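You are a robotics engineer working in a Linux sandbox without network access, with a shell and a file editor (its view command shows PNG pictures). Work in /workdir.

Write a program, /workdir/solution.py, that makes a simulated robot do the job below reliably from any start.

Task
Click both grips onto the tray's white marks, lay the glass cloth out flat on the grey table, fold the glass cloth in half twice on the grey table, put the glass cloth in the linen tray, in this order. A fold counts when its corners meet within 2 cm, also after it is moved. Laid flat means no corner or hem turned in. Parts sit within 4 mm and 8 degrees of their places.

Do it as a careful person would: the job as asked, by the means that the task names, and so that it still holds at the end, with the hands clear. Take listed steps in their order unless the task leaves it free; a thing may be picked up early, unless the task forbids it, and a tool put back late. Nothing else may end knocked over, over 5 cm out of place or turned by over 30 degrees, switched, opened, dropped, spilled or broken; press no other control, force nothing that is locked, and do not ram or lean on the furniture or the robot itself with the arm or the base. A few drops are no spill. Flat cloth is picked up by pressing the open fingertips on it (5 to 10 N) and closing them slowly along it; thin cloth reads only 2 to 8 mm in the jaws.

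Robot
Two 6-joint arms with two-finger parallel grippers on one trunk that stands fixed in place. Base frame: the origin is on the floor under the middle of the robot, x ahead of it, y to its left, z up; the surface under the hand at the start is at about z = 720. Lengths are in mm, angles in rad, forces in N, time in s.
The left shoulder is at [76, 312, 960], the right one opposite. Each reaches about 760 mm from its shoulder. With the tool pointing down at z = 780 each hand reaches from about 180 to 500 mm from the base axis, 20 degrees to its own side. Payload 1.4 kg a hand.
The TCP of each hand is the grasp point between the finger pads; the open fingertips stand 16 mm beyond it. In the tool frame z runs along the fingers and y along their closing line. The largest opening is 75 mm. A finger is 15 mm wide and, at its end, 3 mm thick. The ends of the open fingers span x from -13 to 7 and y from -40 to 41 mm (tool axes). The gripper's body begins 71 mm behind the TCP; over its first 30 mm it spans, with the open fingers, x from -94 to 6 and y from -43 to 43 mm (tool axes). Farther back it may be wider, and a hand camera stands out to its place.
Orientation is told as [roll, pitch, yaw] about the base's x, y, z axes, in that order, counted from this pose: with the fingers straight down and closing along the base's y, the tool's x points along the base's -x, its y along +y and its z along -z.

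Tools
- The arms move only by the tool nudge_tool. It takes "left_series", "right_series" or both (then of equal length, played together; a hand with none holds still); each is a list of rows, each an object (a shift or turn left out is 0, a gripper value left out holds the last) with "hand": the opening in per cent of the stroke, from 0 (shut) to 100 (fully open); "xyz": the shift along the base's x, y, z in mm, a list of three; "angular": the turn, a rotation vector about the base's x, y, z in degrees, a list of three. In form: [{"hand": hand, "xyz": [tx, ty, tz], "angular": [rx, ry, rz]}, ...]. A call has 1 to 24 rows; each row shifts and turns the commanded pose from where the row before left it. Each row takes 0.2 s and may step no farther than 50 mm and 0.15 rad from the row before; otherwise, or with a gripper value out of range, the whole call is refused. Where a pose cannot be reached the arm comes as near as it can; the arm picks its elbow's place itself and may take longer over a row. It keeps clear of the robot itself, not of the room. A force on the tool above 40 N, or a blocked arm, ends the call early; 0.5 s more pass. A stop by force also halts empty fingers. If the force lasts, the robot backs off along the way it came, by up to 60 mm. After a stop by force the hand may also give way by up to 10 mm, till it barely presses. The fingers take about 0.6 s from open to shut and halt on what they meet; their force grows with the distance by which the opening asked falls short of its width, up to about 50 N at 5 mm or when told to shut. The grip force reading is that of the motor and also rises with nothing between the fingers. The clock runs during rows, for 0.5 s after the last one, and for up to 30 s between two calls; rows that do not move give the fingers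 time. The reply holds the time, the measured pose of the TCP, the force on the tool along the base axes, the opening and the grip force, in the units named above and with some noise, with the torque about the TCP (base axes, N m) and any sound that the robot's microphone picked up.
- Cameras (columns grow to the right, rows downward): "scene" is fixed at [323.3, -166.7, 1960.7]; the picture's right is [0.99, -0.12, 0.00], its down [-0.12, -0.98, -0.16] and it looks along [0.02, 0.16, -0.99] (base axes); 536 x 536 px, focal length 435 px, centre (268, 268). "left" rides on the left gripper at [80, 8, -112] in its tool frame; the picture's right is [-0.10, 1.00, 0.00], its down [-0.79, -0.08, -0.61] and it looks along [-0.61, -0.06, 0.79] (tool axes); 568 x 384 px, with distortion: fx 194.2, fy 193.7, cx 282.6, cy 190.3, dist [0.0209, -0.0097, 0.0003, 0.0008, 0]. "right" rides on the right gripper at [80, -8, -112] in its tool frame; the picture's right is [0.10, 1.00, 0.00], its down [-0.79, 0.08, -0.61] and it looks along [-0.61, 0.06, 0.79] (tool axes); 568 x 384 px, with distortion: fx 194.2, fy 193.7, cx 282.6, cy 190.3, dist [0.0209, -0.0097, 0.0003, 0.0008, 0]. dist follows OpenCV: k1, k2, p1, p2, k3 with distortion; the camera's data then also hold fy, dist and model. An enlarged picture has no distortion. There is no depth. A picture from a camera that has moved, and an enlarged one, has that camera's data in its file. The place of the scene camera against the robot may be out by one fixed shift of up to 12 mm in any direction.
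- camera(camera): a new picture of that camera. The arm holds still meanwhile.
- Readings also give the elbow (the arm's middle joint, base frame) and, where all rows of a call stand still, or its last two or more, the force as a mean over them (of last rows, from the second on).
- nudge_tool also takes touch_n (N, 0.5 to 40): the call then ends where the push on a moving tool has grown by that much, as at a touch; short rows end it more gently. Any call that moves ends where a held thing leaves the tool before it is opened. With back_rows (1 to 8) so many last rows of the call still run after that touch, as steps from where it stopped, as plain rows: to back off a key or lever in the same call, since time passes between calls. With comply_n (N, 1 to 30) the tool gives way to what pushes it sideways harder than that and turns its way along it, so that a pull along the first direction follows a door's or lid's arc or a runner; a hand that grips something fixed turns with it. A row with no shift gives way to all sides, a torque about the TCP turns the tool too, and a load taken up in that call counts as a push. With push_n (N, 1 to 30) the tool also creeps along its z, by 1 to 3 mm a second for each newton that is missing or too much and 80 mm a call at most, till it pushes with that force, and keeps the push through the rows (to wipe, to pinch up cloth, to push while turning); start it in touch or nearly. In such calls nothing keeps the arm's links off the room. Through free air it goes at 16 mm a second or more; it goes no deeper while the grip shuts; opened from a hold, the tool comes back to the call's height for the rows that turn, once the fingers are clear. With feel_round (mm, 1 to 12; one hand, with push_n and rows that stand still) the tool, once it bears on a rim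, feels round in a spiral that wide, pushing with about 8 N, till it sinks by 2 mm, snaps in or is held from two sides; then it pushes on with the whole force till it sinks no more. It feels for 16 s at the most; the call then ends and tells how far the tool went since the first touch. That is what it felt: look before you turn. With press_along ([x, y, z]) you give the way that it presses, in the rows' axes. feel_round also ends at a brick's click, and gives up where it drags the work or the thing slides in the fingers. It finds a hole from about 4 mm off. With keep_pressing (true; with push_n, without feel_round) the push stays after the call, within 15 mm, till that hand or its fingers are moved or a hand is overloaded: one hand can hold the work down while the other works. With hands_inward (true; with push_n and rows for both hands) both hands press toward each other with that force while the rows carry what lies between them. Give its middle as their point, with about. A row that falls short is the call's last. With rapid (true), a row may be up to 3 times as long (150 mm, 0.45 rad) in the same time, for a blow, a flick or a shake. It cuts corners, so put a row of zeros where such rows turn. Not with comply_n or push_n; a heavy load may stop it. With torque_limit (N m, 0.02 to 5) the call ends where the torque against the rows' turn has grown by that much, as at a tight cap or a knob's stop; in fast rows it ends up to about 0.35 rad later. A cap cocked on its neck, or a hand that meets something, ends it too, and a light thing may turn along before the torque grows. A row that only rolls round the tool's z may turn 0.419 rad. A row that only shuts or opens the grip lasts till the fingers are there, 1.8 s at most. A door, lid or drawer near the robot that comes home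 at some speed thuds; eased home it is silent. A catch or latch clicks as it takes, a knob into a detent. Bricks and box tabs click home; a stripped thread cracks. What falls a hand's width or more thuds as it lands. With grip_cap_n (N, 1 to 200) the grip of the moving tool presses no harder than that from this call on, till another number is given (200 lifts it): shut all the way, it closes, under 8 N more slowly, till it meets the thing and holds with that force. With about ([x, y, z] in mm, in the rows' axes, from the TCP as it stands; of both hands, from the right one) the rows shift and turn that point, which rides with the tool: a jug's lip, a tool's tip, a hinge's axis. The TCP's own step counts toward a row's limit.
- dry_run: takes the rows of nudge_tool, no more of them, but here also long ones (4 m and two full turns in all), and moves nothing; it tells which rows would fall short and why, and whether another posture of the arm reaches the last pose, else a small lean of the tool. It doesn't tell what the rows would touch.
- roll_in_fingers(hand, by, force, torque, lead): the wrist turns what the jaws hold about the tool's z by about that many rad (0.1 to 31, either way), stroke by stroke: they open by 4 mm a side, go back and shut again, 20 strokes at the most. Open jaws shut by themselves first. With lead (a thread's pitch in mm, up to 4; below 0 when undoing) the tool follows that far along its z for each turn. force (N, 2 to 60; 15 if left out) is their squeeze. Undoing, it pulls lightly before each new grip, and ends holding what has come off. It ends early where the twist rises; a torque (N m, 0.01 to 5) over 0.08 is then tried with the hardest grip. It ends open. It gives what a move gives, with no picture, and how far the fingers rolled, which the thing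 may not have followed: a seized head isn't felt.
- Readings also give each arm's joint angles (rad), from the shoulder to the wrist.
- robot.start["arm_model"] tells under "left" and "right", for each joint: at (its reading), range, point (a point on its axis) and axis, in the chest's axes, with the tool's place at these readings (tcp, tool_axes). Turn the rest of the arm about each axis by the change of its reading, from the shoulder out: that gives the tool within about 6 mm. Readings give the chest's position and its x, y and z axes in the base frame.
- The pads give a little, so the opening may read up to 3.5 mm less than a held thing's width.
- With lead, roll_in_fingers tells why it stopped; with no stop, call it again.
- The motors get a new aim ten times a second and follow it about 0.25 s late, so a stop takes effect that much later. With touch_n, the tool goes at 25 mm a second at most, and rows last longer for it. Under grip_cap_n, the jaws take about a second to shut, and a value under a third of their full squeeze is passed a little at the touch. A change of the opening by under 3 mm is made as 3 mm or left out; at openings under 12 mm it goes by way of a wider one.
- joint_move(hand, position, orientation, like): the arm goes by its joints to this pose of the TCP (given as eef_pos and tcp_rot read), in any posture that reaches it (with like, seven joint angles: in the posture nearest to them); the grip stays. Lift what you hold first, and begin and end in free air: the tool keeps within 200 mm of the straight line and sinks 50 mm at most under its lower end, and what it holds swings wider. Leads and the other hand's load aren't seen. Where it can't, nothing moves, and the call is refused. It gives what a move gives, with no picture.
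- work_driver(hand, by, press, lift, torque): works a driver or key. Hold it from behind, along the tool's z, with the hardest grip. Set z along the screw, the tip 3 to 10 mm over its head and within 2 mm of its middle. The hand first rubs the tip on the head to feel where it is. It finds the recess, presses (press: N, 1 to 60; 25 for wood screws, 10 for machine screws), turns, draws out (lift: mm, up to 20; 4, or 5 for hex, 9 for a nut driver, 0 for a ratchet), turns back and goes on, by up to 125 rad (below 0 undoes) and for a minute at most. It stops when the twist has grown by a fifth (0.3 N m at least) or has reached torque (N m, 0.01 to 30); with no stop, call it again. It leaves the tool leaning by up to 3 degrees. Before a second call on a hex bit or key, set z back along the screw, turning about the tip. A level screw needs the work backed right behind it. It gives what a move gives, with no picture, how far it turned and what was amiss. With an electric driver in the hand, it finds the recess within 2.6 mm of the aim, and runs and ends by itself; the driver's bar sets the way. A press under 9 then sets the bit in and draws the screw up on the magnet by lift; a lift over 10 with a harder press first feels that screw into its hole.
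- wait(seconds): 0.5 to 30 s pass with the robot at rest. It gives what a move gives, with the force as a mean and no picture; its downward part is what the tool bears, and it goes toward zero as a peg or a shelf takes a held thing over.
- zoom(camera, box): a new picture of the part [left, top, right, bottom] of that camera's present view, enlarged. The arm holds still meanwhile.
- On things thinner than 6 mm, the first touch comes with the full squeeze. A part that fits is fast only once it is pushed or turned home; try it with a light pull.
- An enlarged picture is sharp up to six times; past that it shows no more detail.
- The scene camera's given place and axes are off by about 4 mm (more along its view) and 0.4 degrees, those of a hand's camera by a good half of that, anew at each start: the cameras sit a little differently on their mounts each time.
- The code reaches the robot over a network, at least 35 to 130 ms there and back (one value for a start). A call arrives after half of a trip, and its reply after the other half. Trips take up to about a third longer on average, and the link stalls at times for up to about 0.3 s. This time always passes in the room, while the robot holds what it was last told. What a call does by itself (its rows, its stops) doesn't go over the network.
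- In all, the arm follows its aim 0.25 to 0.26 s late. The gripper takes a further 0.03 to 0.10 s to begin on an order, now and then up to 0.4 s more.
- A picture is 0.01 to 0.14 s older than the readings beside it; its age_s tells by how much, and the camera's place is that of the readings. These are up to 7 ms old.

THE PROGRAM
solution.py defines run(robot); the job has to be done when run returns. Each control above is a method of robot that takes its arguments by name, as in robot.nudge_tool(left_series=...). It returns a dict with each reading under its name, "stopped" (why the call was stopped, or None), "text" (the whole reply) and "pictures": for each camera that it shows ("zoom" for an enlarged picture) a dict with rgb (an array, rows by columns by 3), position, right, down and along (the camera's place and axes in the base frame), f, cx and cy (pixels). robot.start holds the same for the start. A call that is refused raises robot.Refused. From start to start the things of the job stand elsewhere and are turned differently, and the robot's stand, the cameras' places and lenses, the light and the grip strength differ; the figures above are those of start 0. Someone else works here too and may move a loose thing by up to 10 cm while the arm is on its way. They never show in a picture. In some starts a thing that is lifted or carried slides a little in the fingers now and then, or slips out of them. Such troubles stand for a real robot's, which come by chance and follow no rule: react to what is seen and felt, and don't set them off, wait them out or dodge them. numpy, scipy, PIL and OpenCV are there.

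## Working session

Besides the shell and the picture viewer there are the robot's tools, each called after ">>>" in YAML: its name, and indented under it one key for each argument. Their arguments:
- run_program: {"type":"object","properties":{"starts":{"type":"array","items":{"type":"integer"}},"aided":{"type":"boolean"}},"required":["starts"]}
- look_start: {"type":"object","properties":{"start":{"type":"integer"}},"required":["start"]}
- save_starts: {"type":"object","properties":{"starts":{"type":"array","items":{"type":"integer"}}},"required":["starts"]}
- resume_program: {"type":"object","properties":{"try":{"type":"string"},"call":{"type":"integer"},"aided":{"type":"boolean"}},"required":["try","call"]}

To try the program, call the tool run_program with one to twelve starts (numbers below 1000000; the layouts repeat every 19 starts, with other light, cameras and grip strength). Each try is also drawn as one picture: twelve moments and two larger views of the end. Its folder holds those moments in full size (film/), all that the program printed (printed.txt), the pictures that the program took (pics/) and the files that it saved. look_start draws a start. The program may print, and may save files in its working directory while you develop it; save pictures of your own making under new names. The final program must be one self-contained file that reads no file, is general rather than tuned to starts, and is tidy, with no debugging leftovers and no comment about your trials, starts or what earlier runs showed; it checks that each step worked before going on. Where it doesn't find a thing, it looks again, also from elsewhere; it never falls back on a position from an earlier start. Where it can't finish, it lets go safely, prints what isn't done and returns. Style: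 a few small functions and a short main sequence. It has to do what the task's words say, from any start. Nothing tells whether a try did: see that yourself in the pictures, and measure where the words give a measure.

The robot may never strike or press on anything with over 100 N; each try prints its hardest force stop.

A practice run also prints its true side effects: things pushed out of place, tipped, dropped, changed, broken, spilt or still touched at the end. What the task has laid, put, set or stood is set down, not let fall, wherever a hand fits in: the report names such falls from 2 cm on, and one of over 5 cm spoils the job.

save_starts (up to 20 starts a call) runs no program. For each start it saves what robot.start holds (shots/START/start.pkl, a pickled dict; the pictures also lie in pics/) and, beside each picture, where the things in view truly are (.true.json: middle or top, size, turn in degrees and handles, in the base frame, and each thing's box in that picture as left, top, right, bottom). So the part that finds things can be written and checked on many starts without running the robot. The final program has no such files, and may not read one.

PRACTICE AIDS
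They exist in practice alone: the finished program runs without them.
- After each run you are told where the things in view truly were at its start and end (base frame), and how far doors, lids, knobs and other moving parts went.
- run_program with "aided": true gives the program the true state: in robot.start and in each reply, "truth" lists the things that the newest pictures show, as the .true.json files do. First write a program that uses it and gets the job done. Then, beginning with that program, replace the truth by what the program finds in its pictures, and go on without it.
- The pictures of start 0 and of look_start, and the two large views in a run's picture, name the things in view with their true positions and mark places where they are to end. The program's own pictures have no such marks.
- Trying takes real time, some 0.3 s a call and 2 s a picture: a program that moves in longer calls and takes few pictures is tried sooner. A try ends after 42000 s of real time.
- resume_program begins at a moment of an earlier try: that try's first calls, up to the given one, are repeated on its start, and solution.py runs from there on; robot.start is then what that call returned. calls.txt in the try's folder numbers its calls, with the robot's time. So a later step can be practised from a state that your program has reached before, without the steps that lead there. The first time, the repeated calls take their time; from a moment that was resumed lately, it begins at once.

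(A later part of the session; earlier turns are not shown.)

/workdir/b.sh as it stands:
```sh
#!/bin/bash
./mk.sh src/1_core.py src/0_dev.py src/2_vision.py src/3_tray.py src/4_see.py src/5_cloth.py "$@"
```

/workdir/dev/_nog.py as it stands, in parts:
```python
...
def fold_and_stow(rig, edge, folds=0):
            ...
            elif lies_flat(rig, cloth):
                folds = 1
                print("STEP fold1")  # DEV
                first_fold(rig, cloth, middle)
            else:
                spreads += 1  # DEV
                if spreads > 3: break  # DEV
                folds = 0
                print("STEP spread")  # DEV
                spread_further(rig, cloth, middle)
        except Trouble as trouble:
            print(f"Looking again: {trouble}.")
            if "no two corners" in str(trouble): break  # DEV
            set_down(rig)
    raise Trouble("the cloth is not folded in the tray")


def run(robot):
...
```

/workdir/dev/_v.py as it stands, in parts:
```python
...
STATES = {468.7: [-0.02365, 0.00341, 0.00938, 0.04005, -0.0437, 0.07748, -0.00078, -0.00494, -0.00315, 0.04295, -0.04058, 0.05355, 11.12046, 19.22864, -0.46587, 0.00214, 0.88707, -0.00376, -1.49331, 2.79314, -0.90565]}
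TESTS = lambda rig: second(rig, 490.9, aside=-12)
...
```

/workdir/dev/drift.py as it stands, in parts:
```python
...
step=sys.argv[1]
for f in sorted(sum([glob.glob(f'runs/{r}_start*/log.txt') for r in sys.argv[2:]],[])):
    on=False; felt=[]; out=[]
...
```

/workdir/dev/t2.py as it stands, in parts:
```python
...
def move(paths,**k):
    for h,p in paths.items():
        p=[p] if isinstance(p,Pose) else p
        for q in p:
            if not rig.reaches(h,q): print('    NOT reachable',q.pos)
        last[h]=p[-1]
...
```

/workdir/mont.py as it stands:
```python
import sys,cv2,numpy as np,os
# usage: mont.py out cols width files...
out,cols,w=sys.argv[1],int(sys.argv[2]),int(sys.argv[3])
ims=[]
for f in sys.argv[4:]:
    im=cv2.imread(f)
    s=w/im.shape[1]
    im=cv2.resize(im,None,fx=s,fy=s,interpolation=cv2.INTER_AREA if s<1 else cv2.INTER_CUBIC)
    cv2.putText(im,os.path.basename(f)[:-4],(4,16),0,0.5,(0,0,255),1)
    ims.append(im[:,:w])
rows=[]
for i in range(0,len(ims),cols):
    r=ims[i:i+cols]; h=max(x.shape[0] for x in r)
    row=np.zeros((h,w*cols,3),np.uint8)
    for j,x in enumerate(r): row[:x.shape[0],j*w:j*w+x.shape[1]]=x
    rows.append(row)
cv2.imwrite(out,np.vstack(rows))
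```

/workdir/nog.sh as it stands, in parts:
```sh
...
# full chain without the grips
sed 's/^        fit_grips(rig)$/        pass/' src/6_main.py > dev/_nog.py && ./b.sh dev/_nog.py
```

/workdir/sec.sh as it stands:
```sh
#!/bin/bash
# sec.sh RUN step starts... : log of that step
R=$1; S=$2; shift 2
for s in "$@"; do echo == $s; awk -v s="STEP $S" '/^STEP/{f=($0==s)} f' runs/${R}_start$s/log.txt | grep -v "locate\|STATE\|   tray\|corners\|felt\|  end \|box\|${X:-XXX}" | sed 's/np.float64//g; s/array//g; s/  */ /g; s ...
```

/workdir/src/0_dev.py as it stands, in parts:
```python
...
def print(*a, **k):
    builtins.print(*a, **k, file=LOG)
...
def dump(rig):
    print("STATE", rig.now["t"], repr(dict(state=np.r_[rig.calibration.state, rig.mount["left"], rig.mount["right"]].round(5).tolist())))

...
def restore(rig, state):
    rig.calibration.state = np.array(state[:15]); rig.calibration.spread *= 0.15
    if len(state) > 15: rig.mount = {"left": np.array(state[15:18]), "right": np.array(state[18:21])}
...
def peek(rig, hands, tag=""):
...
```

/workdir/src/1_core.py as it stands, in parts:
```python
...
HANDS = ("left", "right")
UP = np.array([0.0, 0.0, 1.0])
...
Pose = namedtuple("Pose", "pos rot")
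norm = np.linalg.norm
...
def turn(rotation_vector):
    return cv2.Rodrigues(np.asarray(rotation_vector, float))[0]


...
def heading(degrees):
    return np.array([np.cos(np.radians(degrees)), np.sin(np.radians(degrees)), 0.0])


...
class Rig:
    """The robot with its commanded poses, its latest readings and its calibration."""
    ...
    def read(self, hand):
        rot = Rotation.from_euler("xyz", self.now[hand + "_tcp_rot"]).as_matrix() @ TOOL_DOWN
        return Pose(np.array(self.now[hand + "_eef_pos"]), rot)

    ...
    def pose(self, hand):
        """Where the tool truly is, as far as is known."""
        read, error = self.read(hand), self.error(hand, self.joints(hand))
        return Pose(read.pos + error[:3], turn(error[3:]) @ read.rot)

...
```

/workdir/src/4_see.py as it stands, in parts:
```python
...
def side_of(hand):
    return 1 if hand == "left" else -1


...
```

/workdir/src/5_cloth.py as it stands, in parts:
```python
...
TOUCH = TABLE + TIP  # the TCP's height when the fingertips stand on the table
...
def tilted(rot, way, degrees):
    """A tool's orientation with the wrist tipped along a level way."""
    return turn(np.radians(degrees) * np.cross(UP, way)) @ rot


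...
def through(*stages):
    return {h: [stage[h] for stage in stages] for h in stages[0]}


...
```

```bash
cd /workdir && cat > pp.py <<'E'
#!/usr/bin/env python3
# pp.py step cols width pick RUN:start ... : chosen pictures (python slice/list of indexes among peeks+close+cloth) of a step
import sys,glob,subprocess
step,cols,width,pick,*runs=sys.argv[1:]
kind="peek"
if ":" in step: step,kind=step.split(":")
files=[]
for r in runs:
    run,s,*nth=r.split(":")
    d=f"runs/{run}_start{s}"
    pics=sorted(glob.glob(d+"/d[0-9]*.png"))
    cloths=[i for i,p in enumerate(pics) if p.endswith("_cloth.png")]
    steps,k=[],-1
    for l in open(d+"/log.txt"):
        if "TRUE cloth" in l:k+=1
        if l.startswith("STEP "+step):steps.append(k)
    if not steps: continue
    k=steps[int(nth[0]) if nth else (1 if step=="spread" else 0)]
    part=pics[cloths[k]+1:cloths[k+1]+1 if k+1<len(cloths) else None]
    part=[p for p in part if any(x in p for x in kind.split(",")) or p.endswith("_cloth.png")]
    files+=[part[int(i)] for i in pick.split(",")] if pick!="all" else part
subprocess.run(["python3","mont.py","m.png",cols,width,*files])
print(len(files))
E
chmod +x pp.py; ./pp.py fold1 4 420 6 158:71 158:73 158:75 158:65
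```

```text
4
```

View /workdir/m.png

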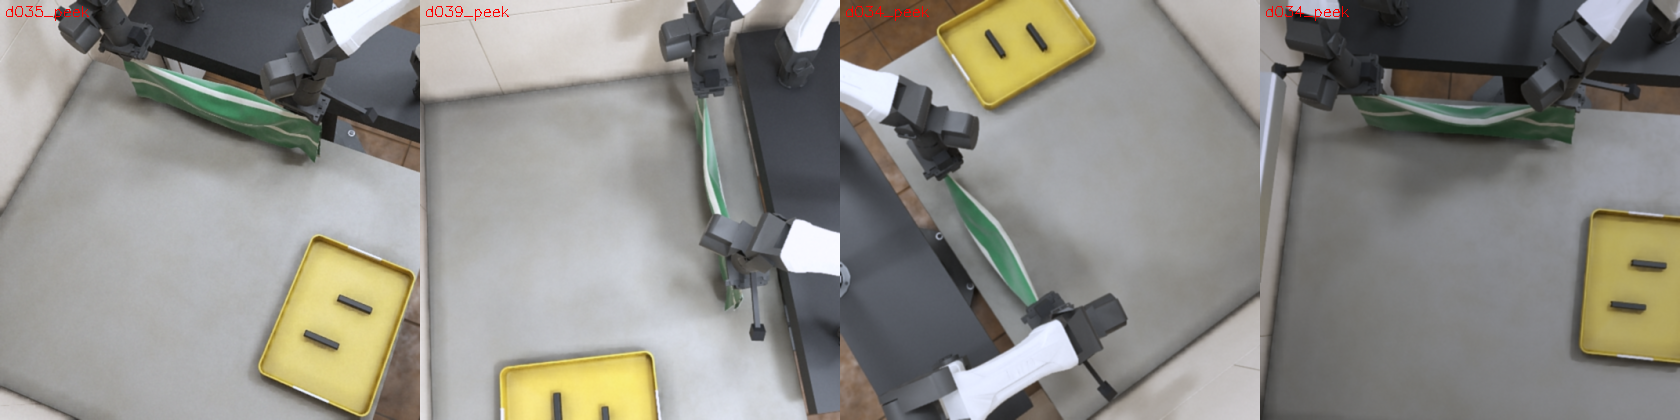

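```bash
cd /workdir && cat > dev/t9.py <<'E'
import sys,glob,re,numpy as np,cv2
# crops of the pressed / opened pictures of the first hang with outcome
hand=sys.argv[1]; tiles=[]
for r in sys.argv[2:]:
  for d in sorted(glob.glob(f"runs/{r}_start*"), key=lambda d:int(d.split("start")[1])):
    pics=sorted(glob.glob(d+"/d[0-9]*.png"))
    peeks=[p for p in pics if p.endswith("_peek.png")]
    k=0; nspread=0; rec={}; out=None
    for l in open(d+"/log.txt"):
        if l.startswith("STEP spread"): nspread+=1
        if "   peek" in l:
            n=len(re.findall(r"\[-?\d+, -?\d+, -?\d+\]",l)); 
            if nspread==2:
                tag=l.split()[1]
                if n==1:
                    y=int(re.findall(r"\[-?\d+, (-?\d+), -?\d+\]",l)[0])
                    rec.setdefault(tag,[]).append((y,peeks[k],l))
                elif n==2: rec["open2"]=peeks[k:k+2]
            k+=max(n,1)
        if "TRUE cloth" in l and nspread==2:
            c=np.array(eval(l[l.index("[["):l.index("]]")+2])); out=c; break
    if out is None or "open2" not in rec: continue
    P=rec["pressed"]; ymid=(max(p[0] for p in P)+min(p[0] for p in P))/2
    P=[p for p in P if (p[0]<ymid)==(hand=="right")]
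    D=lambda i,j:np.linalg.norm(c[i]-c[j])
    a=cv2.imread(P[-1][1]); b=cv2.imread(rec["open2"][hand=="right"])
    H,W=a.shape[:2]
    cr=lambda a:cv2.resize(a[int(H*.25):int(H*.85),int(W*.2):int(W*.85)],(240,150))
    t=np.vstack([cr(a),cr(b)])
    cv2.putText(t,f"{d[5:].replace('start','')} {D(0,3):.0f} d{D(1,3) if hand=='right' else D(0,2):.0f}",(2,14),0,.5,(0,0,255),2)
    tiles.append(t)
while len(tiles)%8: tiles.append(tiles[0]*0)
cv2.imwrite("m.png",np.vstack([np.hstack(tiles[i:i+8]) for i in range(0,len(tiles),8)]))
E
python3 dev/t9.py right 157 158
```

```text
(no output)
```

View /workdir/m.png

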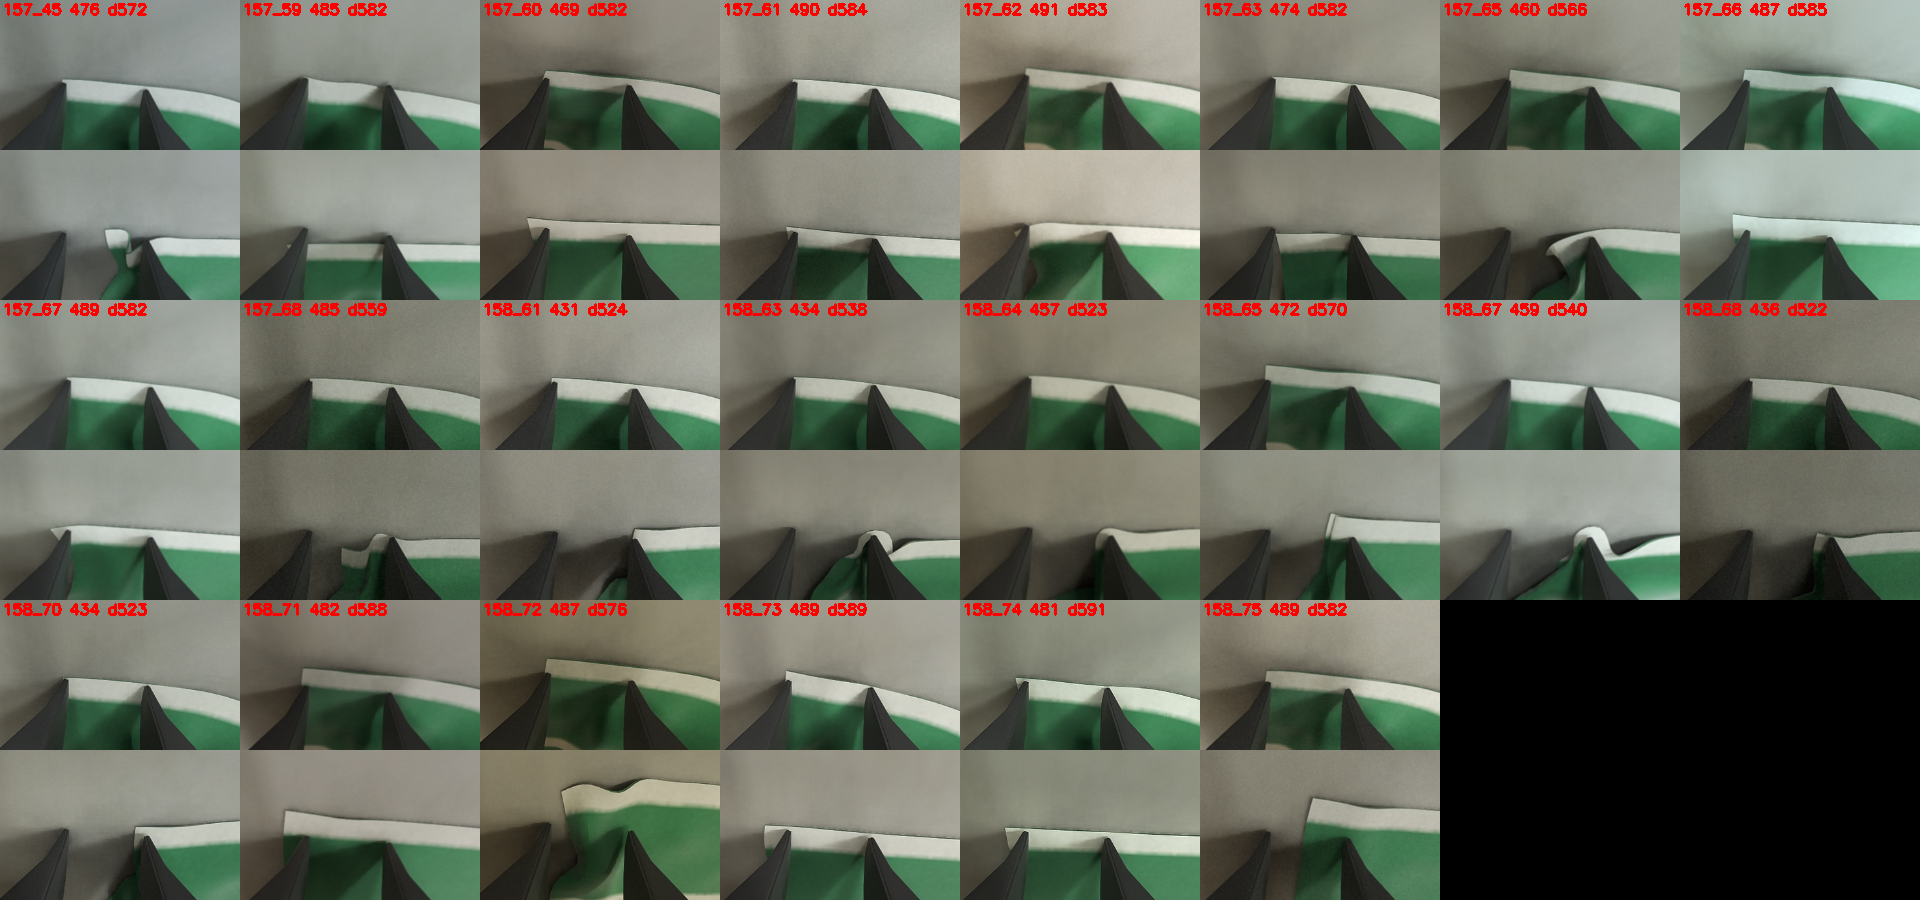

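```bash
cd /workdir && python3 dev/t9.py left 157 158
```

```text
(no output)
```

View /workdir/m.png

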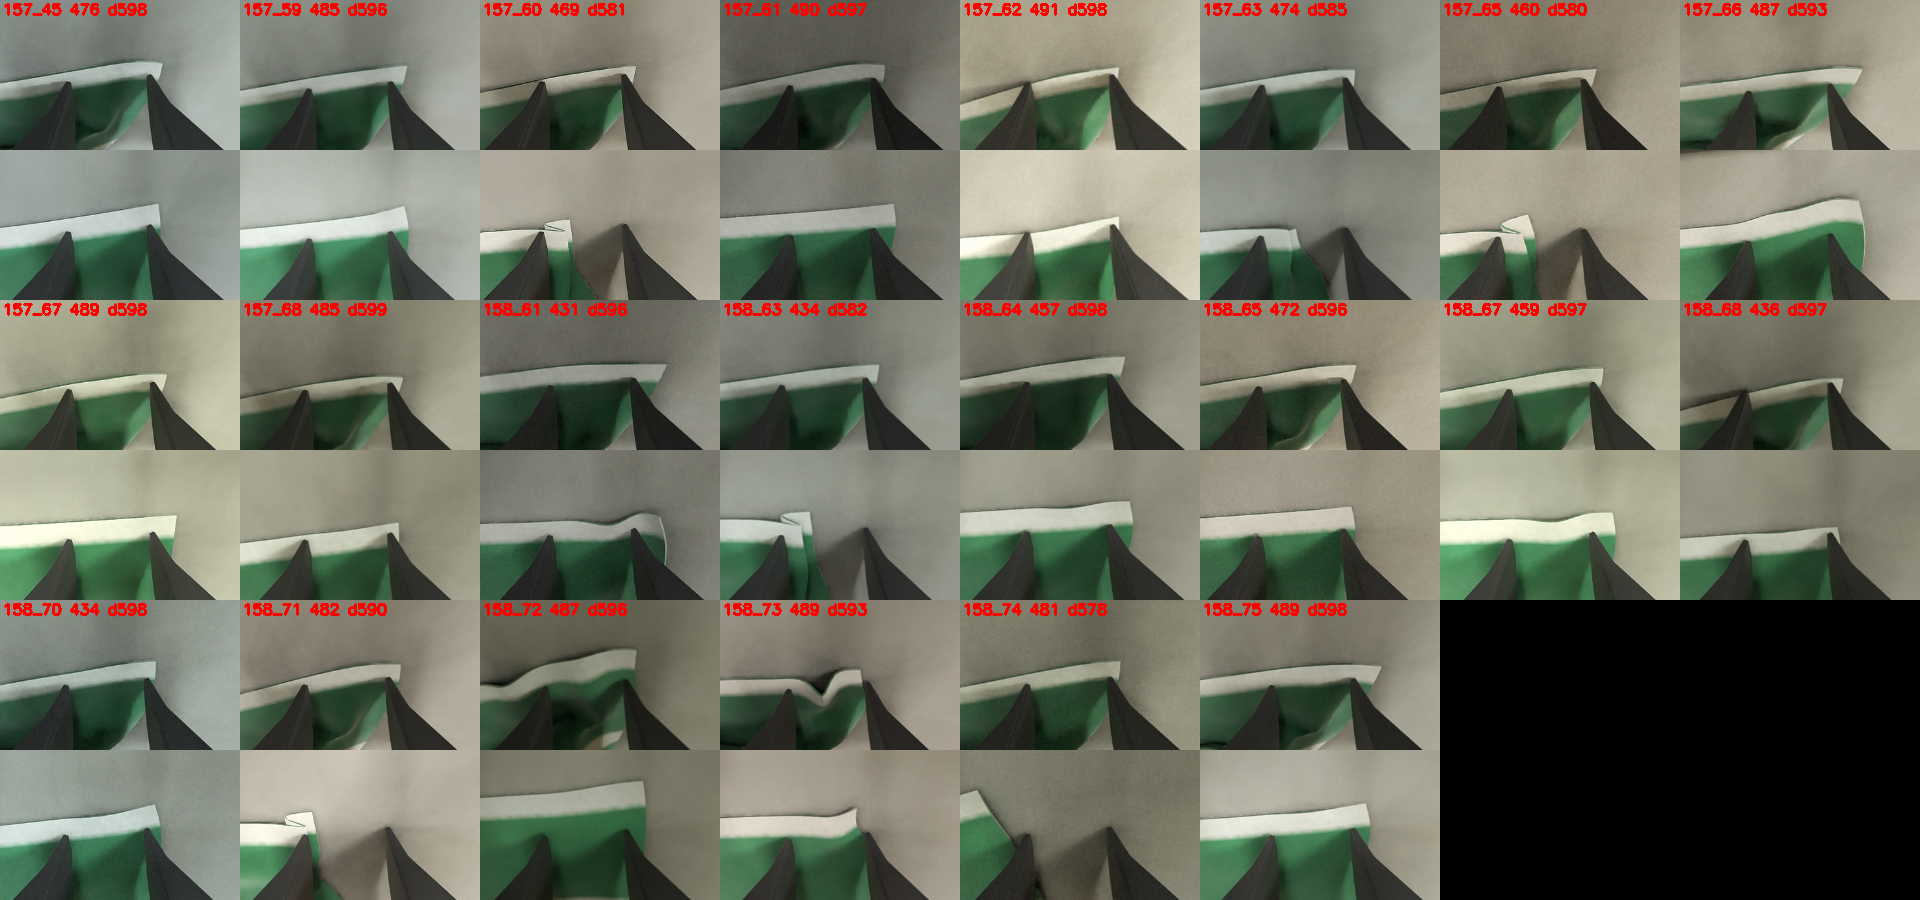

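```bash
cd /workdir && for d in runs/157_start* runs/158_start*; do echo -n "${d:5} "; grep "peek hang [0-9]" $d/log.txt | head -1 | sed 's/.*c0/c0/; s/  */ /g' | tr '\n' ' '; grep "peek hang \[\] " $d/log.txt | head -1 | sed 's/.*c0/| c0/; s/  */ /g; s/0-3.*0-1/0-1/' | tr '\n' ' '; ./st.py ${d:5:3} | grep "^${d:5} " | grep -o "fold1[^;]*" | head -1 | tr '\n' ' '; echo; done
```

```text
157_start45 c0 [ 727 146 1043] 0-3 [-12 427 -6] 1-2 [ 8 474 35] 0-1 [-26 -28 244] 3-2 [ -6 19 285] | c0 [251 180 742] 0-1 [-28 7 -5] 3-2 [-3 9 -1] fold1 w2.6 w2.2 [-8,5,2][-9,7,0] 10/11  
157_start59 c0 [ 748 143 1045] 0-3 [ -8 424 -30] 1-2 [-19 477 -5] 0-1 [-24 -17 242] 3-2 [-35 36 267] | c0 [283 176 743] 0-1 [-22 5 -4] 3-2 [-6 5 2] fold1 w2.2 w2.9 [-8,1,1][-5,5,2] 8/7  
157_start60 c0 [ 732 128 1042] 0-3 [ -2 426 -20] 1-2 [-13 478 -8] 0-1 [-19 -16 249] 3-2 [-30 36 261] | c0 [263 169 744] 0-1 [-20 6 -4] 3-2 [-9 4 0] fold1 w2.2 w2.2 [-8,3,1][-9,4,3] 9/10  
157_start61 c0 [ 724 88 1048] 0-3 [-10 420 -13] 1-2 [ 21 475 -3] 0-1 [-35 -5 243] 3-2 [ -4 50 253] | c0 [246 122 742] 0-1 [-29 4 -1] 3-2 [-3 8 -3] fold1 w2.1 w2.1 [-15,2,0][-11,3,3] 15/12  
157_start62 c0 [ 720 95 1044] 0-3 [-23 428 -18] 1-2 [ -9 467 -24] 0-1 [-36 2 260] 3-2 [-22 41 254] | c0 [250 123 750] 0-1 [-41 9 -3] 3-2 [-5 4 1] fold1 w2.3 w2.3 [-10,4,2][-7,5,1] 11/9  
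157_start63 c0 [ 752 160 1045] 0-3 [ 1 423 -14] 1-2 [ 8 478 -14] 0-1 [-23 -10 249] 3-2 [-16 45 249] | c0 [273 195 744] 0-1 [-31 5 -3] 3-2 [-16 3 0] fold1 w2.2 w2.2 [-15,3,4][-7,4,6] 16/10  
157_start64 
157_start65 c0 [ 742 101 1043] 0-3 [-16 419 -13] 1-2 [-11 474 -1] 0-1 [-24 -21 248] 3-2 [-19 34 260] 
157_start66 c0 [ 698 38 1035] 0-3 [-32 405 -14] 1-2 [-33 474 8] 0-1 [-35 -30 222] 3-2 [-36 39 244] | c0 [246 67 742] 0-1 [-34 3 0] 3-2 [-2 3 -1] fold1 w2.2 w2.2 [-8,-2,2][-6,2,2] 8/7  
157_start67 c0 [ 748 153 1050] 0-3 [ 7 420 0] 1-2 [ 40 468 37] 0-1 [-39 -32 249] 3-2 [ -6 16 286] | c0 [286 196 747] 0-1 [-18 4 -5] 3-2 [-8 5 -2] fold1 w2.1 w2.1 [-20,3,0][-9,3,0] 20/9  
157_start68 c0 [ 728 141 1045] 0-3 [ -4 428 -17] 1-2 [ -9 475 -27] 0-1 [-19 0 255] 3-2 [-24 47 245] 
157_start69 
158_start61 c0 [ 721 69 1043] 0-3 [-14 397 -18] 1-2 [ 27 465 18] 0-1 [-48 -23 217] 3-2 [ -7 45 253] 
158_start63 c0 [ 750 165 1044] 0-3 [-11 417 -25] 1-2 [ 31 479 -32] 0-1 [-21 3 247] 3-2 [ 21 65 240] 
158_start64 c0 [ 724 141 1046] 0-3 [-19 423 -20] 1-2 [ 31 464 -24] 0-1 [-30 9 244] 3-2 [ 20 50 240] | c0 [264 173 745] 0-1 [-20 5 -2] 3-2 [-18 5 8] fold1 w2.1 w2.1 w2.1 [-7,1,1][-8,3,6] 7/10  
158_start65 c0 [ 735 96 1043] 0-3 [-16 420 -4] 1-2 [-24 475 -11] 0-1 [-23 -11 251] 3-2 [-31 44 244] | c0 [259 124 746] 0-1 [-31 6 -3] 3-2 [-9 9 -2] fold1 w2.1 w2.1 [-12,4,0][-12,5,2] 13/13  
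158_start67 c0 [ 741 162 1044] 0-3 [ -4 416 -25] 1-2 [ 23 475 -40] 0-1 [-28 4 252] 3-2 [ -1 63 237] 
158_start68 c0 [ 725 130 1046] 0-3 [-11 406 -15] 1-2 [ 6 478 -22] 0-1 [-24 -8 255] 3-2 [ -7 64 248] 
158_start70 c0 [ 735 191 1040] 0-3 [-22 409 -13] 1-2 [ 6 477 -4] 0-1 [-33 -7 246] 3-2 [ -5 61 255] 
158_start71 c0 [ 725 90 1040] 0-3 [ -7 426 -7] 1-2 [ -8 477 -8] 0-1 [-24 -9 244] 3-2 [-25 42 243] | c0 [260 116 747] 0-1 [-22 7 -4] 3-2 [-7 8 -2] fold1 w2.2 w2.2 [-22,22,0][-8,4,1] 31/9  
158_start72 c0 [ 732 93 1030] 0-3 [-12 419 -28] 1-2 [-18 474 -22] 0-1 [-31 -18 216] 3-2 [-37 37 222] | c0 [260 124 741] 0-1 [-20 1 -3] 3-2 [-10 8 2] fold1 w2.3 w2.7 [-8,1,0][-6,4,1] 8/7  
158_start73 c0 [ 733 156 1050] 0-3 [-19 407 5] 1-2 [-13 479 11] 0-1 [-27 -39 244] 3-2 [-21 33 250] | c0 [274 194 742] 0-1 [-25 3 -3] 3-2 [-5 1 0] fold1 w2.0 w2.0 [-21,21,0][-5,2,2] 30/6  
158_start74 c0 [ 725 171 1041] 0-3 [-16 431 -6] 1-2 [ -5 474 -1] 0-1 [-33 -10 248] 3-2 [-22 33 253] | c0 [256 189 748] 0-1 [-20 -6 2] 3-2 [-7 2 -2] fold1 w2.2 w2.2 [-18,13,1][-17,-1,0] 22/17  
158_start75 c0 [ 743 93 1041] 0-3 [-14 421 -8] 1-2 [-15 474 -8] 0-1 [-18 -14 248] 3-2 [-19 39 248] | c0 [252 120 748] 0-1 [-36 2 0] 3-2 [-2 7 -3] fold1 w2.2 w2.2 [-3,2,2][-9,5,1] 4/10  
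```

```bash
cd /workdir && W=170 X="lopsided\|peek p\|peek g\|shut" ./sec.sh 157 fold1 45 61 62 67 | head -60; d=runs/157_start61; grep -n "nudge" $d/calls.txt | sed -n 1,3p | cut -c1-300; ls $d | head -30 | tr '\n' ' '
```

```text
== 45
STEP fold1
 peek hang [] c0 [251 180 742] 0-3 [-13 488 3] 1-2 [ 12 490 7] 0-1 [-28 7 -5] 3-2 [-3 9 -1]
 T [[338, 178, 723], [346, 173, 721], [352, -322, 721], [343, -315, 721]] 0.51 738.0  [ 9.6 495. 11.4 493. 500.2 488. ] {}
== 61
STEP fold1
 peek hang [] c0 [246 122 742] 0-3 [-22 488 -5] 1-2 [ 4 492 -7] 0-1 [-29 4 -1] 3-2 [-3 8 -3]
 T [[352, 122, 721], [367, 120, 721], [355, -375, 721], [344, -372, 724]] 0.5 738.0  [ 15.1 495.1 11.8 494.1 497. 492.5] {}
== 62
STEP fold1
 peek hang [] c0 [250 123 750] 0-3 [-33 492 3] 1-2 [ 3 487 7] 0-1 [-41 9 -3] 3-2 [-5 4 1]
 T [[351, 122, 723], [361, 118, 721], [359, -377, 721], [352, -372, 722]] 0.5 737.0  [ 11. 495. 8.7 494. 499.1 490.1] {}
== 67
STEP fold1
 peek hang [] c0 [286 196 747] 0-3 [ -7 488 -5] 1-2 [ 3 489 -2] 0-1 [-18 4 -5] 3-2 [-8 5 -2]
 T [[361, 199, 721], [381, 196, 721], [372, -299, 721], [363, -296, 721]] 0.5 739.0  [ 20.2 495.1 9.5 495. 498.1 492.3] {}
1:1 0.8 s nudge_tool
2:2 3.8 s nudge_tool
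7:7 6.4 s nudge_tool
calls.txt d001_loc_left.png d002_loc_left.png d003_loc_left.png d004_loc_left.png d005_loc_left.png d006_loc_left.png d007_loc_left.png d008_loc_left.png d009_loc_left.png d010_loc_left.png d011_loc_left.png d012_loc_left.png d013_loc_right.png d014_loc_right.png d015_loc_left.png d016_cloth.png d017_close.png d018_peek.png d019_cloth.png d020_close.png d021_close.png d022_peek.png d023_peek.png d024_peek.png d025_close.png d026_close.png d027_peek.png d028_peek.png d029_peek.png 
```

```bash
cd /workdir && ./pp.py fold1 3 600 4,-1 157:67 157:61 157:59 >/dev/null; python3 - <<'E'
import cv2,glob,numpy as np
tiles=[]
for r,s in ((157,67),(157,61),(157,63),(157,59),(158,71),(158,73)):
    d=f"/workdir/runs/{r}_start{s}"
    pics=sorted(glob.glob(d+"/d[0-9]*_cloth.png"))
    k=-1
    for l in open(d+"/log.txt"):
        if "TRUE cloth" in l:k+=1
        if l.startswith("STEP fold1"):break
    for p in pics[k:k+2]:
        a=cv2.imread(p); a=cv2.copyMakeBorder(a,0,max(0,440-a.shape[0]),0,0,0)[:440,:300]
        tiles.append(a)
cv2.imwrite("/workdir/m.png",np.vstack([np.hstack(tiles[0::2]),np.hstack([t[:270] for t in tiles[1::2]])]))
E
```

```text
(no output)
```

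View /workdir/m.png

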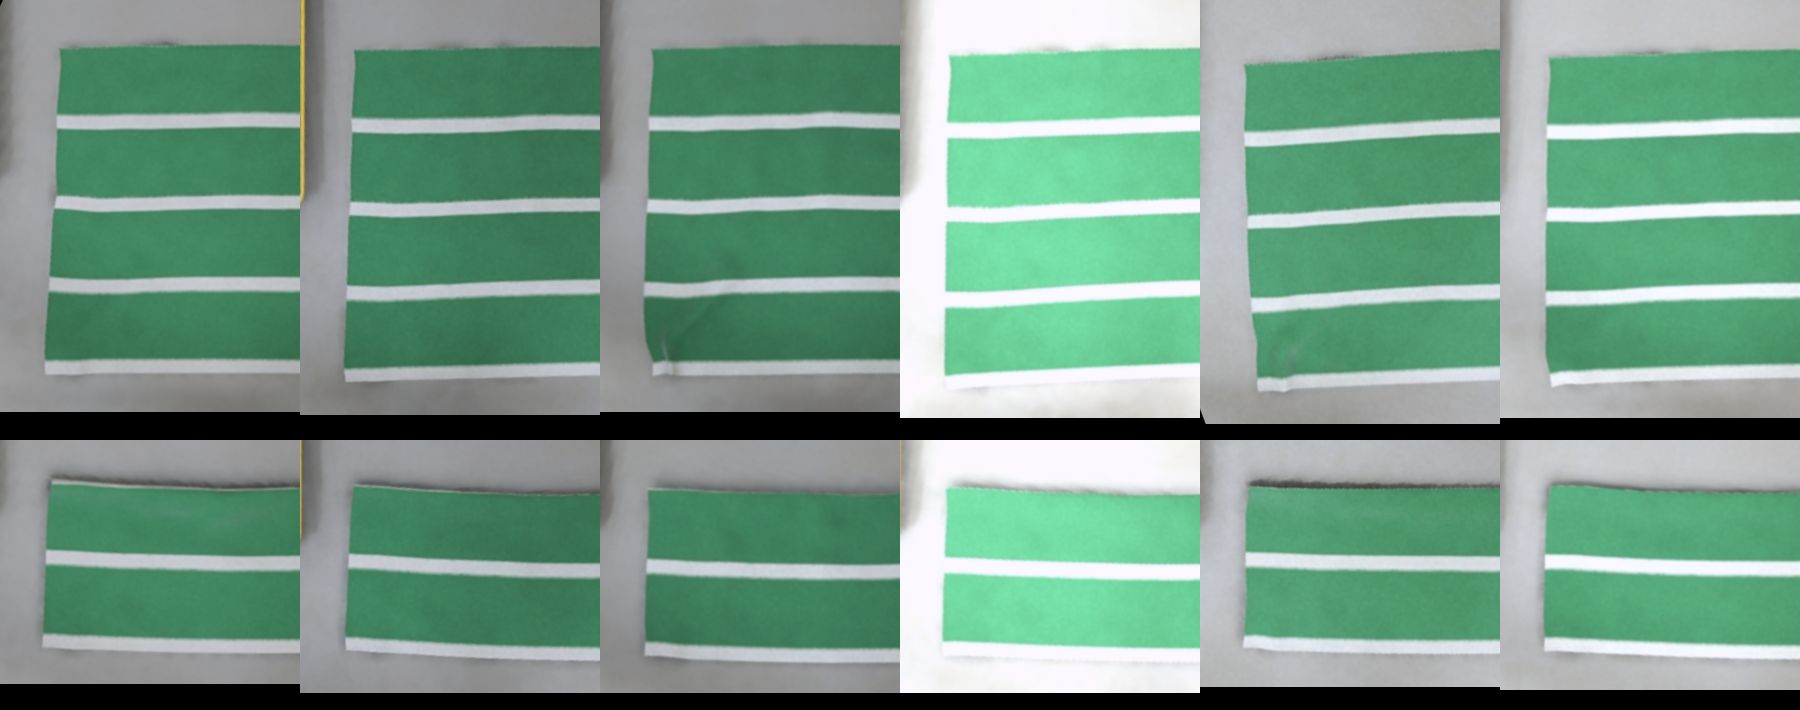

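```bash
cd /workdir && diff src_old11/5_cloth.py src/5_cloth.py | cut -c1-200 | head -120; diff src_old11/1_core.py src/1_core.py; for d in runs/157_start* runs/158_start*; do echo -n "${d:5} "; grep "peek hang \[\] " $d/log.txt | head -1 | sed 's/.*c0/| c0/; s/  */ /g' ; done | grep c0
```

```text
8c8
< INSET = (25.5, 7.5)  # from a corner to its pinch: along the long edge, and inward
---
> INSET = (26.5, 8.5)  # from a corner to its pinch: along the long edge, and inward
23c23
< def leaning(rig, hand, place, degrees, leans=(20, 27, 34, 41, 47, 10, 0, -10)):
---
> def leaning(rig, hand, place, degrees, leans=(20, 27, 34, 41, 47, 10, 0, -10, -20, -28)):
77,78c77,78
< def pinch(rig, goals, force=10, gather=32, fingers=2):
<     """Press the open fingertips on the cloth, gather a pleat, take it with the weight off and lift it a little; gives the poses of the pinch."""
---
> def pinch(rig, goals, force=10, fingers=2, keep=0):
>     """Press the open fingertips on the cloth, gather a pleat, take it under a lighter push and lift it a little; gives the poses of the pinch."""
81c81
<     narrow = max(max(rig.width(h) for h in goals) - gather, 13)
---
>     narrow = max(max(rig.width(h) for h in goals) - 32, 13)
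89c89
<         rig.move({h: raised(goal, 1.5) for h, goal in goals.items()}, step=8)
---
>         rig.press({h: raised(goal, 0 if keep else 1.5) for h, goal in goals.items()}, keep)
112c112
<     paths = {h: [Pose(goal.pos + opening / 2 * outward[h], goal.rot) for opening in openings] for h, goal in goals.items()}
---
>     paths = {h: [Pose(goal.pos + opening * (outward[h] / 2 + 0.02 * UP), tilted(goal.rot, outward[h], 3.5)) for opening in openings] for h, goal in goals.items()}
159c159
<         goals = pinch(rig, {hand: corner_pose(rig, hand, corner)})
---
>         goals = pinch(rig, {hand: corner_pose(rig, hand, corner)}, keep=6)
162c162,163
<         smooth_out(rig, goals, {hand: outward_of(corner)})
---
>         if rig.width(hand) > 1.2:
>             smooth_out(rig, goals, {hand: outward_of(corner)})
315a317
>     variants(rig, both, end)  # DEV
322c324
< def askew(rig, line, lower):
---
> def askew(rig, line):
324,327c326,330
<     view, place, backs = rig.glance("right"), rig.pose("right").pos, np.array([45, 60, 75, 90])
<     seen = [stripe_border(view, place - back * heading(line + 90), line, 40, TABLE + 5) @ heading(line) for back in backs]
<     print("      top stripe", np.array(seen) - lower, "hand", round(place @ heading(line) - lower, 1)); save("peek", view.image)  # DEV
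<     return np.polyfit(backs, seen, 1)[1] - lower + 13.5
---
>     view, place, way, behind = rig.glance("right"), rig.pose("right").pos, heading(line + 90), np.arange(-120, -44, 15)
>     lower = stripe_border(view, place + 27 * way, line, 40) @ heading(line)
>     upper = [stripe_border(view, place + back * way, line, 40, TABLE + 5) @ heading(line) for back in behind]
>     print("      top stripe", np.array(upper) - lower, "hand", round(place @ heading(line) - lower, 1)); save("peek", view.image)  # DEV
>     return np.polyval(np.polyfit(behind, upper, 1), 27) - lower + 9
343c346
<     held = stripe_at(25) + 12  # the pinch draws the corners in a little
---
>     held = stripe_at(25) + 9  # the pinch draws the corners in a little
351c354
<     forward = 2 * half - 62
---
>     forward = 2 * half - 66
358,359d360
<         if _ and excess < 2.5:
<             break
361c362
<         excess = 0.4 * (2 * half - 44 - forward)
---
>         excess = 0.4 * (2 * half - 50 - forward)
363c364
<             excess = (far - end_near(rig, far - half * way, line - 90)) @ way - half + 6
---
>             excess = (far - end_near(rig, far - half * way, line - 90)) @ way - half + 3
365c366,368
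<         forward += np.clip(1.5 * excess, 7, 30) * (excess >= 2.5)
---
>         if excess < 2.5:
>             break
>         forward += np.clip(1.4 * excess, 6, 25)
370c373
<             miss = np.clip(askew(rig, line, lower), -20, 20)
---
>             miss = np.clip(askew(rig, line), -20, 20)
379c382
<     with suppress(Trouble): print("   askew open", round(askew(rig, line, lower), 1))  # DEV
---
>     with suppress(Trouble): print("   askew open", round(askew(rig, line), 1))  # DEV
417,418c420,422
<     line, way, end = cloth.line, heading(cloth.line + 90), end_of(rig, cloth, "left")
<     start = holding(rig, "left", at(end - 75 * way, TOUCH + 4), facing(line - 30, 10))
---
>     line, way = cloth.line, heading(cloth.line + 90)
>     loose, closed = (end_of(rig, cloth, hand) for hand in HANDS)
>     start = holding(rig, "left", at(loose - 75 * way, TOUCH + 4), facing(line - 30, 10))
423c427
<     last = edge + OVERHANG - (end - rig.pose("left").pos) @ way
---
>     last, fold = edge + OVERHANG - (loose - rig.pose("left").pos) @ way, edge + OVERHANG - (loose - closed) @ way
426c430
<     for _ in range(3):
---
>     for _ in range(4):
429c433,436
<         if abs(miss[1]) < 2:
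---
>         with suppress(Trouble):
>             miss[1] = np.clip(fold - end_near(rig, (LANE, fold), -90)[1], miss[1] - 15, miss[1] + 15)
>         print("   seen", miss)  # DEV
>         if -4 < miss[1] < 2.5:
444c451
<         if all(rig.reaches("left", jaw(*stage)["left"]) for stage in ((50, 50), (50, -35), (10, -35))):
---
>         if all(rig.reaches("left", jaw(*stage)["left"]) for stage in ((50, 50), (50, -38), (10, -38))):
454,455c461,462
<     rig.settle(jaw(45, -33), within=2, tries=2)
<     rig.settle(jaw(11, -33), within=1.5)
---
>     rig.settle(jaw(45, -36), within=2, tries=2)
>     rig.settle(jaw(11, -36), within=1.5)
157_start45 | c0 [251 180 742] 0-3 [-13 488 3] 1-2 [ 12 490 7] 0-1 [-28 7 -5] 3-2 [-3 9 -1]
157_start59 | c0 [283 176 743] 0-3 [ -6 489 -2] 1-2 [ 10 489 4] 0-1 [-22 5 -4] 3-2 [-6 5 2]
157_start60 | c0 [263 169 744] 0-3 [ 4 492 1] 1-2 [ 15 490 5] 0-1 [-20 6 -4] 3-2 [-9 4 0]
157_start61 | c0 [246 122 742] 0-3 [-22 488 -5] 1-2 [ 4 492 -7] 0-1 [-29 4 -1] 3-2 [-3 8 -3]
157_start62 | c0 [250 123 750] 0-3 [-33 492 3] 1-2 [ 3 487 7] 0-1 [-41 9 -3] 3-2 [-5 4 1]
157_start63 | c0 [273 195 744] 0-3 [ -8 491 -3] 1-2 [ 7 489 0] 0-1 [-31 5 -3] 3-2 [-16 3 0]
157_start64 157_start65 157_start66 | c0 [246 67 742] 0-3 [-27 490 3] 1-2 [ 5 490 2] 0-1 [-34 3 0] 3-2 [-2 3 -1]
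157_start67 | c0 [286 196 747] 0-3 [ -7 488 -5] 1-2 [ 3 489 -2] 0-1 [-18 4 -5] 3-2 [-8 5 -2]
157_start68 157_start69 158_start61 158_start63 158_start64 | c0 [264 173 745] 0-3 [ 4 488 -7] 1-2 [ 6 488 3] 0-1 [-20 5 -2] 3-2 [-18 5 8]
158_start65 | c0 [259 124 746] 0-3 [ -4 485 10] 1-2 [ 18 488 11] 0-1 [-31 6 -3] 3-2 [-9 9 -2]
158_start67 158_start68 158_start70 158_start71 | c0 [260 116 747] 0-3 [ 2 483 13] 1-2 [ 17 484 15] 0-1 [-22 7 -4] 3-2 [-7 8 -2]
158_start72 | c0 [260 124 741] 0-3 [ -6 485 4] 1-2 [ 4 492 9] 0-1 [-20 1 -3] 3-2 [-10 8 2]
158_start73 | c0 [274 194 742] 0-3 [ 0 491 5] 1-2 [ 20 489 8] 0-1 [-25 3 -3] 3-2 [-5 1 0]
158_start74 | c0 [256 189 748] 0-3 [-29 484 8] 1-2 [-16 492 4] 0-1 [-20 -6 2] 3-2 [-7 2 -2]
158_start75 | c0 [252 120 748] 0-3 [-30 484 15] 1-2 [ 4 489 12] 0-1 [-36 2 0] 3-2 [-2 7 -3]
```

```bash
cd /workdir && cat x4.py; cat mk.sh; for r in 158_start71 158_start73 157_start67 157_start61; do echo $r; grep -n "STATE\|^STEP" runs/$r/log.txt | cut -c1-30 | tr '\n' ' '; echo; done; sed -n 150,200p runs/158_start71/calls.txt | tr '\n' ';'
```

```text
#!/usr/bin/env python3
# x4.py devfile TESTS RUN:n [RUN:n ...] : builds with these states (picked by time), prints the calls to resume at
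import sys, re, subprocess
dev, tests, *specs = sys.argv[1:]
states = {}
for spec in specs:
    run, n = spec.split(":")
    lines = [l for l in open(f"runs/{run}/log.txt") if l.startswith("STATE")]
    line = lines[int(n) - 1 if int(n) > 0 else int(n)]
    t = float(line.split()[1]); state = eval(line[line.index("["):line.rindex("]") + 1])
    best = None
    for l in open(f"runs/{run}/calls.txt"):
        p = l.split()
        try:
            if float(p[1]) <= t + 0.001 and p[3] == "nudge_tool": best = p
        except (ValueError, IndexError): pass
    states[t] = state
    print(run, "resume at", best[:4])
open("dev/_v.py", "w").write(open(f"dev/{dev}.py").read() + f"\nSTATES = {states}\nTESTS = {tests}\n" + '''
def run(robot):
    rig = Rig(robot)
    restore(rig, STATES[min(STATES, key=lambda t: abs(t - rig.now["t"]))])
    try:
        TESTS(rig)
    except (Trouble, IndexError, TypeError, StopIteration) as t:
        import traceback; print(traceback.format_exc()[-600:])
        builtins.print("FAILED", repr(t))
        let_go(rig, HANDS)
    print("   box", Cloth(rig).box()); dump(rig)
''')
print(subprocess.run(["./b.sh", "dev/_v.py"], capture_output=True, text=True).stdout.split("\n")[0])
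#!/bin/bash
cat "$@" > /workdir/solution.py; python3 -m py_compile /workdir/solution.py && echo built; date
158_start71
19:STATE 62.3 {'state': [0.012 21:STEP spread 29:STATE 84.7 {'state': [0.013 31:STEP spread 53:STATE 164.4 {'state': [0.01 60:STEP fold1 92:STATE 265.1 {'state': [0.01 94:STEP fold2 118:STATE 313.8 {'state': [0.0 120:STEP uncurl 129:STATE 338.2 {'state': [0.0 131:STEP slide 147:STATE 363.5 {'state': [0.0 149:STEP stow 169:STATE 412.0 {'state': [0.0 171:STEP home 
158_start73
19:STATE 46.0 {'state': [0.009 21:STEP spread 29:STATE 68.3 {'state': [0.013 31:STEP spread 62:STATE 179.2 {'state': [0.01 69:STEP fold1 101:STATE 285.3 {'state': [-0. 103:STEP fold2 131:STATE 329.9 {'state': [-0. 133:STEP uncurl 143:STATE 356.9 {'state': [-0. 145:STEP slide 161:STATE 382.1 {'state': [-0. 163:STEP stow 173:STATE 409.7 {'state': [-0. 175:STEP stow 185:STATE 437.4 {'state': [-0. 187:STEP stow 210:STATE 488.2 {'state': [-0. 212:STEP home 
157_start67
66:STATE 148.1 {'state': [-0.0 68:STEP spread 75:STATE 172.1 {'state': [-0.0 77:STEP spread 99:STATE 251.8 {'state': [-0.0 106:STEP fold1 129:STATE 312.2 {'state': [-0. 131:STEP fold2 172:STATE 372.3 {'state': [-0. 174:STEP uncurl 184:STATE 396.7 {'state': [-0. 186:STEP slide 195:STATE 422.9 {'state': [0.0 197:STEP stow 220:STATE 473.3 {'state': [-0. 222:STEP home 
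157_start61
63:STATE 141.5 {'state': [-0.0 65:STEP spread 72:STATE 162.5 {'state': [-0.0 74:STEP spread 95:STATE 240.4 {'state': [-0.0 102:STEP fold1 126:STATE 300.3 {'state': [-0. 128:STEP fold2 162:STATE 348.1 {'state': [-0. 164:STEP uncurl 173:STATE 371.2 {'state': [-0. 175:STEP slide 183:STATE 393.9 {'state': [-0. 185:STEP stow 205:STATE 436.9 {'state': [-0. 207:STEP home 
150 156.2 s nudge_tool;151 157.1 s nudge_tool;152 158.5 s nudge_tool;153 158.5 s zoom;154 158.6 s zoom;155 158.7 s camera;156 160.5 s nudge_tool;157 161.4 s nudge_tool;158 164.4 s nudge_tool;159 164.5 s zoom;160 164.5 s zoom;161 165.0 s zoom;162 165.0 s zoom;163 165.3 s zoom;164 165.4 s zoom;165 166.4 s nudge_tool;166 170.2 s nudge_tool;167 170.3 s camera;168 170.4 s camera;169 171.7 s nudge_tool;170 171.7 s camera;171 171.8 s camera;172 172.7 s nudge_tool;173 173.9 s nudge_tool;174 174.6 s nudge_tool;175 175.4 s nudge_tool;176 175.4 s camera;177 176.2 s nudge_tool;178 177.0 s nudge_tool;179 177.8 s nudge_tool;180 178.5 s nudge_tool;181 180.5 s nudge_tool;182 181.2 s nudge_tool;183 181.3 s zoom;184 181.4 s camera;185 182.4 s nudge_tool;186 185.4 s nudge_tool;187 185.5 s zoom;188 185.5 s camera;189 188.4 s nudge_tool;190 189.4 s nudge_tool;191 190.3 s nudge_tool;192 190.4 s zoom;193 190.5 s camera;194 190.5 s camera;195 191.3 s nudge_tool;196 192.5 s nudge_tool;197 193.2 s nudge_tool;198 193.3 s camera;199 194.1 s nudge_tool;200 194.8 s nudge_tool;
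```

```bash
cd /workdir && cat > x5.py <<'E'
#!/usr/bin/env python3
# x5.py devfile TESTS RUN_startS:call ... : builds a resume program; the calibration is that of the first STATE after (or with '-' before) that call
import sys, subprocess
dev, tests, *specs = sys.argv[1:]
states = {}
for spec in specs:
    run, call = spec.split(":")
    t = next(float(l.split()[1]) for l in open(f"runs/{run}/calls.txt") if l.split()[0] == call.rstrip("-"))
    lines = [l for l in open(f"runs/{run}/log.txt") if l.startswith("STATE")]
    line = [l for l in lines if float(l.split()[1]) <= t + .3][-1] if call.endswith("-") else next((l for l in lines if float(l.split()[1]) >= t - .3), lines[-1])
    states[t] = (run, eval(line[line.index("["):line.rindex("]") + 1]))
    print(run, call, t)
open("dev/_v.py", "w").write(open("src/6_main.py").read().split("def run(")[0] + open(f"dev/{dev}.py").read() + f"\nSTATES = {states}\nTESTS = {tests}\n" + '''
def run(robot):
    rig = Rig(robot)
    rig.name, state = STATES[min(STATES, key=lambda t: abs(t - rig.now["t"]))]
    restore(rig, state)
    print("RESUMED", rig.name)
    try:
        TESTS(rig)
    except (Trouble, IndexError, TypeError, StopIteration) as t:
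        import traceback; print(traceback.format_exc()[-600:])
        builtins.print("FAILED", repr(t))
    dump(rig)
''')
print(subprocess.run(["./b.sh", "dev/_v.py"], capture_output=True, text=True).stdout.split("\n")[0])
E
chmod +x x5.py
for r in 158_start71:195:235 158_start73:210:250 157_start67:280:313 157_start61:268:301; do IFS=: read d a b <<<$r; echo $d; awk -v a=$a -v b=$b '$2>=a && $2<=b {printf "%s:%s%s ", $1, $2, substr($4,1,1)}' runs/$d/calls.txt; echo; done
```

```text
158_start71
201:195.6n 202:196.4n 203:197.1n 204:197.9n 205:200.1n 206:200.8n 207:200.9z 208:200.9c 209:201.9n 210:204.3n 211:204.3z 212:204.4c 213:206.6n 214:207.9n 215:208.9n 216:208.9z 217:209.0c 218:209.1c 219:213.6n 220:213.6z 221:213.7c 222:218.9n 223:219.0z 224:222.4n 225:222.4z 226:227.9n 227:228.0z 228:231.4n 229:231.4z 
158_start73
208:210.4n 209:211.2n 210:212.1n 211:212.2c 212:213.0n 213:213.8n 214:214.6n 215:215.4n 216:216.4n 217:217.2n 218:219.0n 219:219.9n 220:220.0z 221:220.2c 222:221.2n 223:223.0n 224:223.1z 225:223.2c 226:225.5n 227:226.7n 228:227.7n 229:227.8z 230:227.9c 231:228.1c 232:232.5n 233:232.6z 234:232.8c 235:238.0n 236:238.1z 237:241.6n 238:241.7z 239:247.2n 240:247.3z 
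157_start67
295:280.7n 296:281.9n 297:282.7n 298:282.8c 299:283.6n 300:284.4n 301:285.2n 302:287.0n 303:287.1z 304:287.2c 305:288.1n 306:290.4n 307:290.4z 308:290.6c 309:292.4n 310:293.4n 311:294.4n 312:294.5z 313:294.6c 314:294.7c 315:299.1n 316:299.2z 317:299.3c 318:304.6n 319:305.9n 320:307.5n 321:308.3n 322:312.2n 323:312.2z 324:312.4z 325:312.9z 326:313.0z 
157_start61
287:268.0n 288:269.1n 289:269.9n 290:269.9c 291:270.7n 292:271.5n 293:272.3n 294:273.0n 295:274.8n 296:275.6n 297:275.6z 298:275.7c 299:276.4n 300:278.8n 301:278.9z 302:279.1c 303:281.1n 304:282.1n 305:283.0n 306:283.1z 307:283.1c 308:283.2c 309:287.6n 310:287.6z 311:287.7c 312:293.0n 313:294.1n 314:295.7n 315:296.5n 316:300.3n 317:300.3z 318:300.4z 319:300.8z 320:300.9z 
```

```bash
cd /workdir && cat > dev/g1.py <<'E'
BOX = [90, 20, 474, 300]
def lay(rig, tilt=0, yaw=0, more=0, pics=False, path=((232, 166), (155, 138), (105, 108), (58, 62), (14, 18), (0, 9)), end=500, release=True):
    P = {h: rig.pose(h) for h in HANDS}
    print("   start", {h: P[h].pos for h in HANDS})
    lag = {h: P[h].pos - (262, 0, TOUCH + 175) for h in HANDS}
    def both(x, height, tilt=tilt, yaw=yaw):
        return {h: Pose(np.array([x + lag[h][0], P[h].pos[1] + side_of(h) * more / 2, TOUCH + height + lag[h][2]]), tilted(turn(np.radians(side_of(h) * yaw) * UP) @ P[h].rot, heading(0), tilt)) for h in HANDS}
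    if tilt or yaw or more or end != 500:
        rig.move(both(end - 238, 175), step=15)
    peek(rig, HANDS if pics else [], "hang")
    if pics:
        for short, height in ((232, 166), (205, 156), (180, 147), (155, 138), (105, 108)):
            rig.move(both(end - short, height), step=15)
            peek(rig, ["left"], f"{height}")
        path = path[3:]
    rig.move(through(*(both(end - short, height) for short, height in path)), step=15)
    peek(rig, ["left"] if pics else [], "down")
    if release:
        rig.move(through(*(both(end + opening / 2, 8) for opening in (16, 32, 48))), openings=(16, 32, 48))
        rig.move(through(both(end + 24, 9), both(end + 22, 55)), step=15)
        peek(rig, ["left"], "free")
E
./x5.py g1 "lambda rig: lay(rig, pics=True)" 158_start71:219 158_start73:232 157_start67:315 157_start61:309
```

```text
158_start71 219 213.6
158_start73 232 232.5
157_start67 315 299.1
157_start61 309 287.6
built
```

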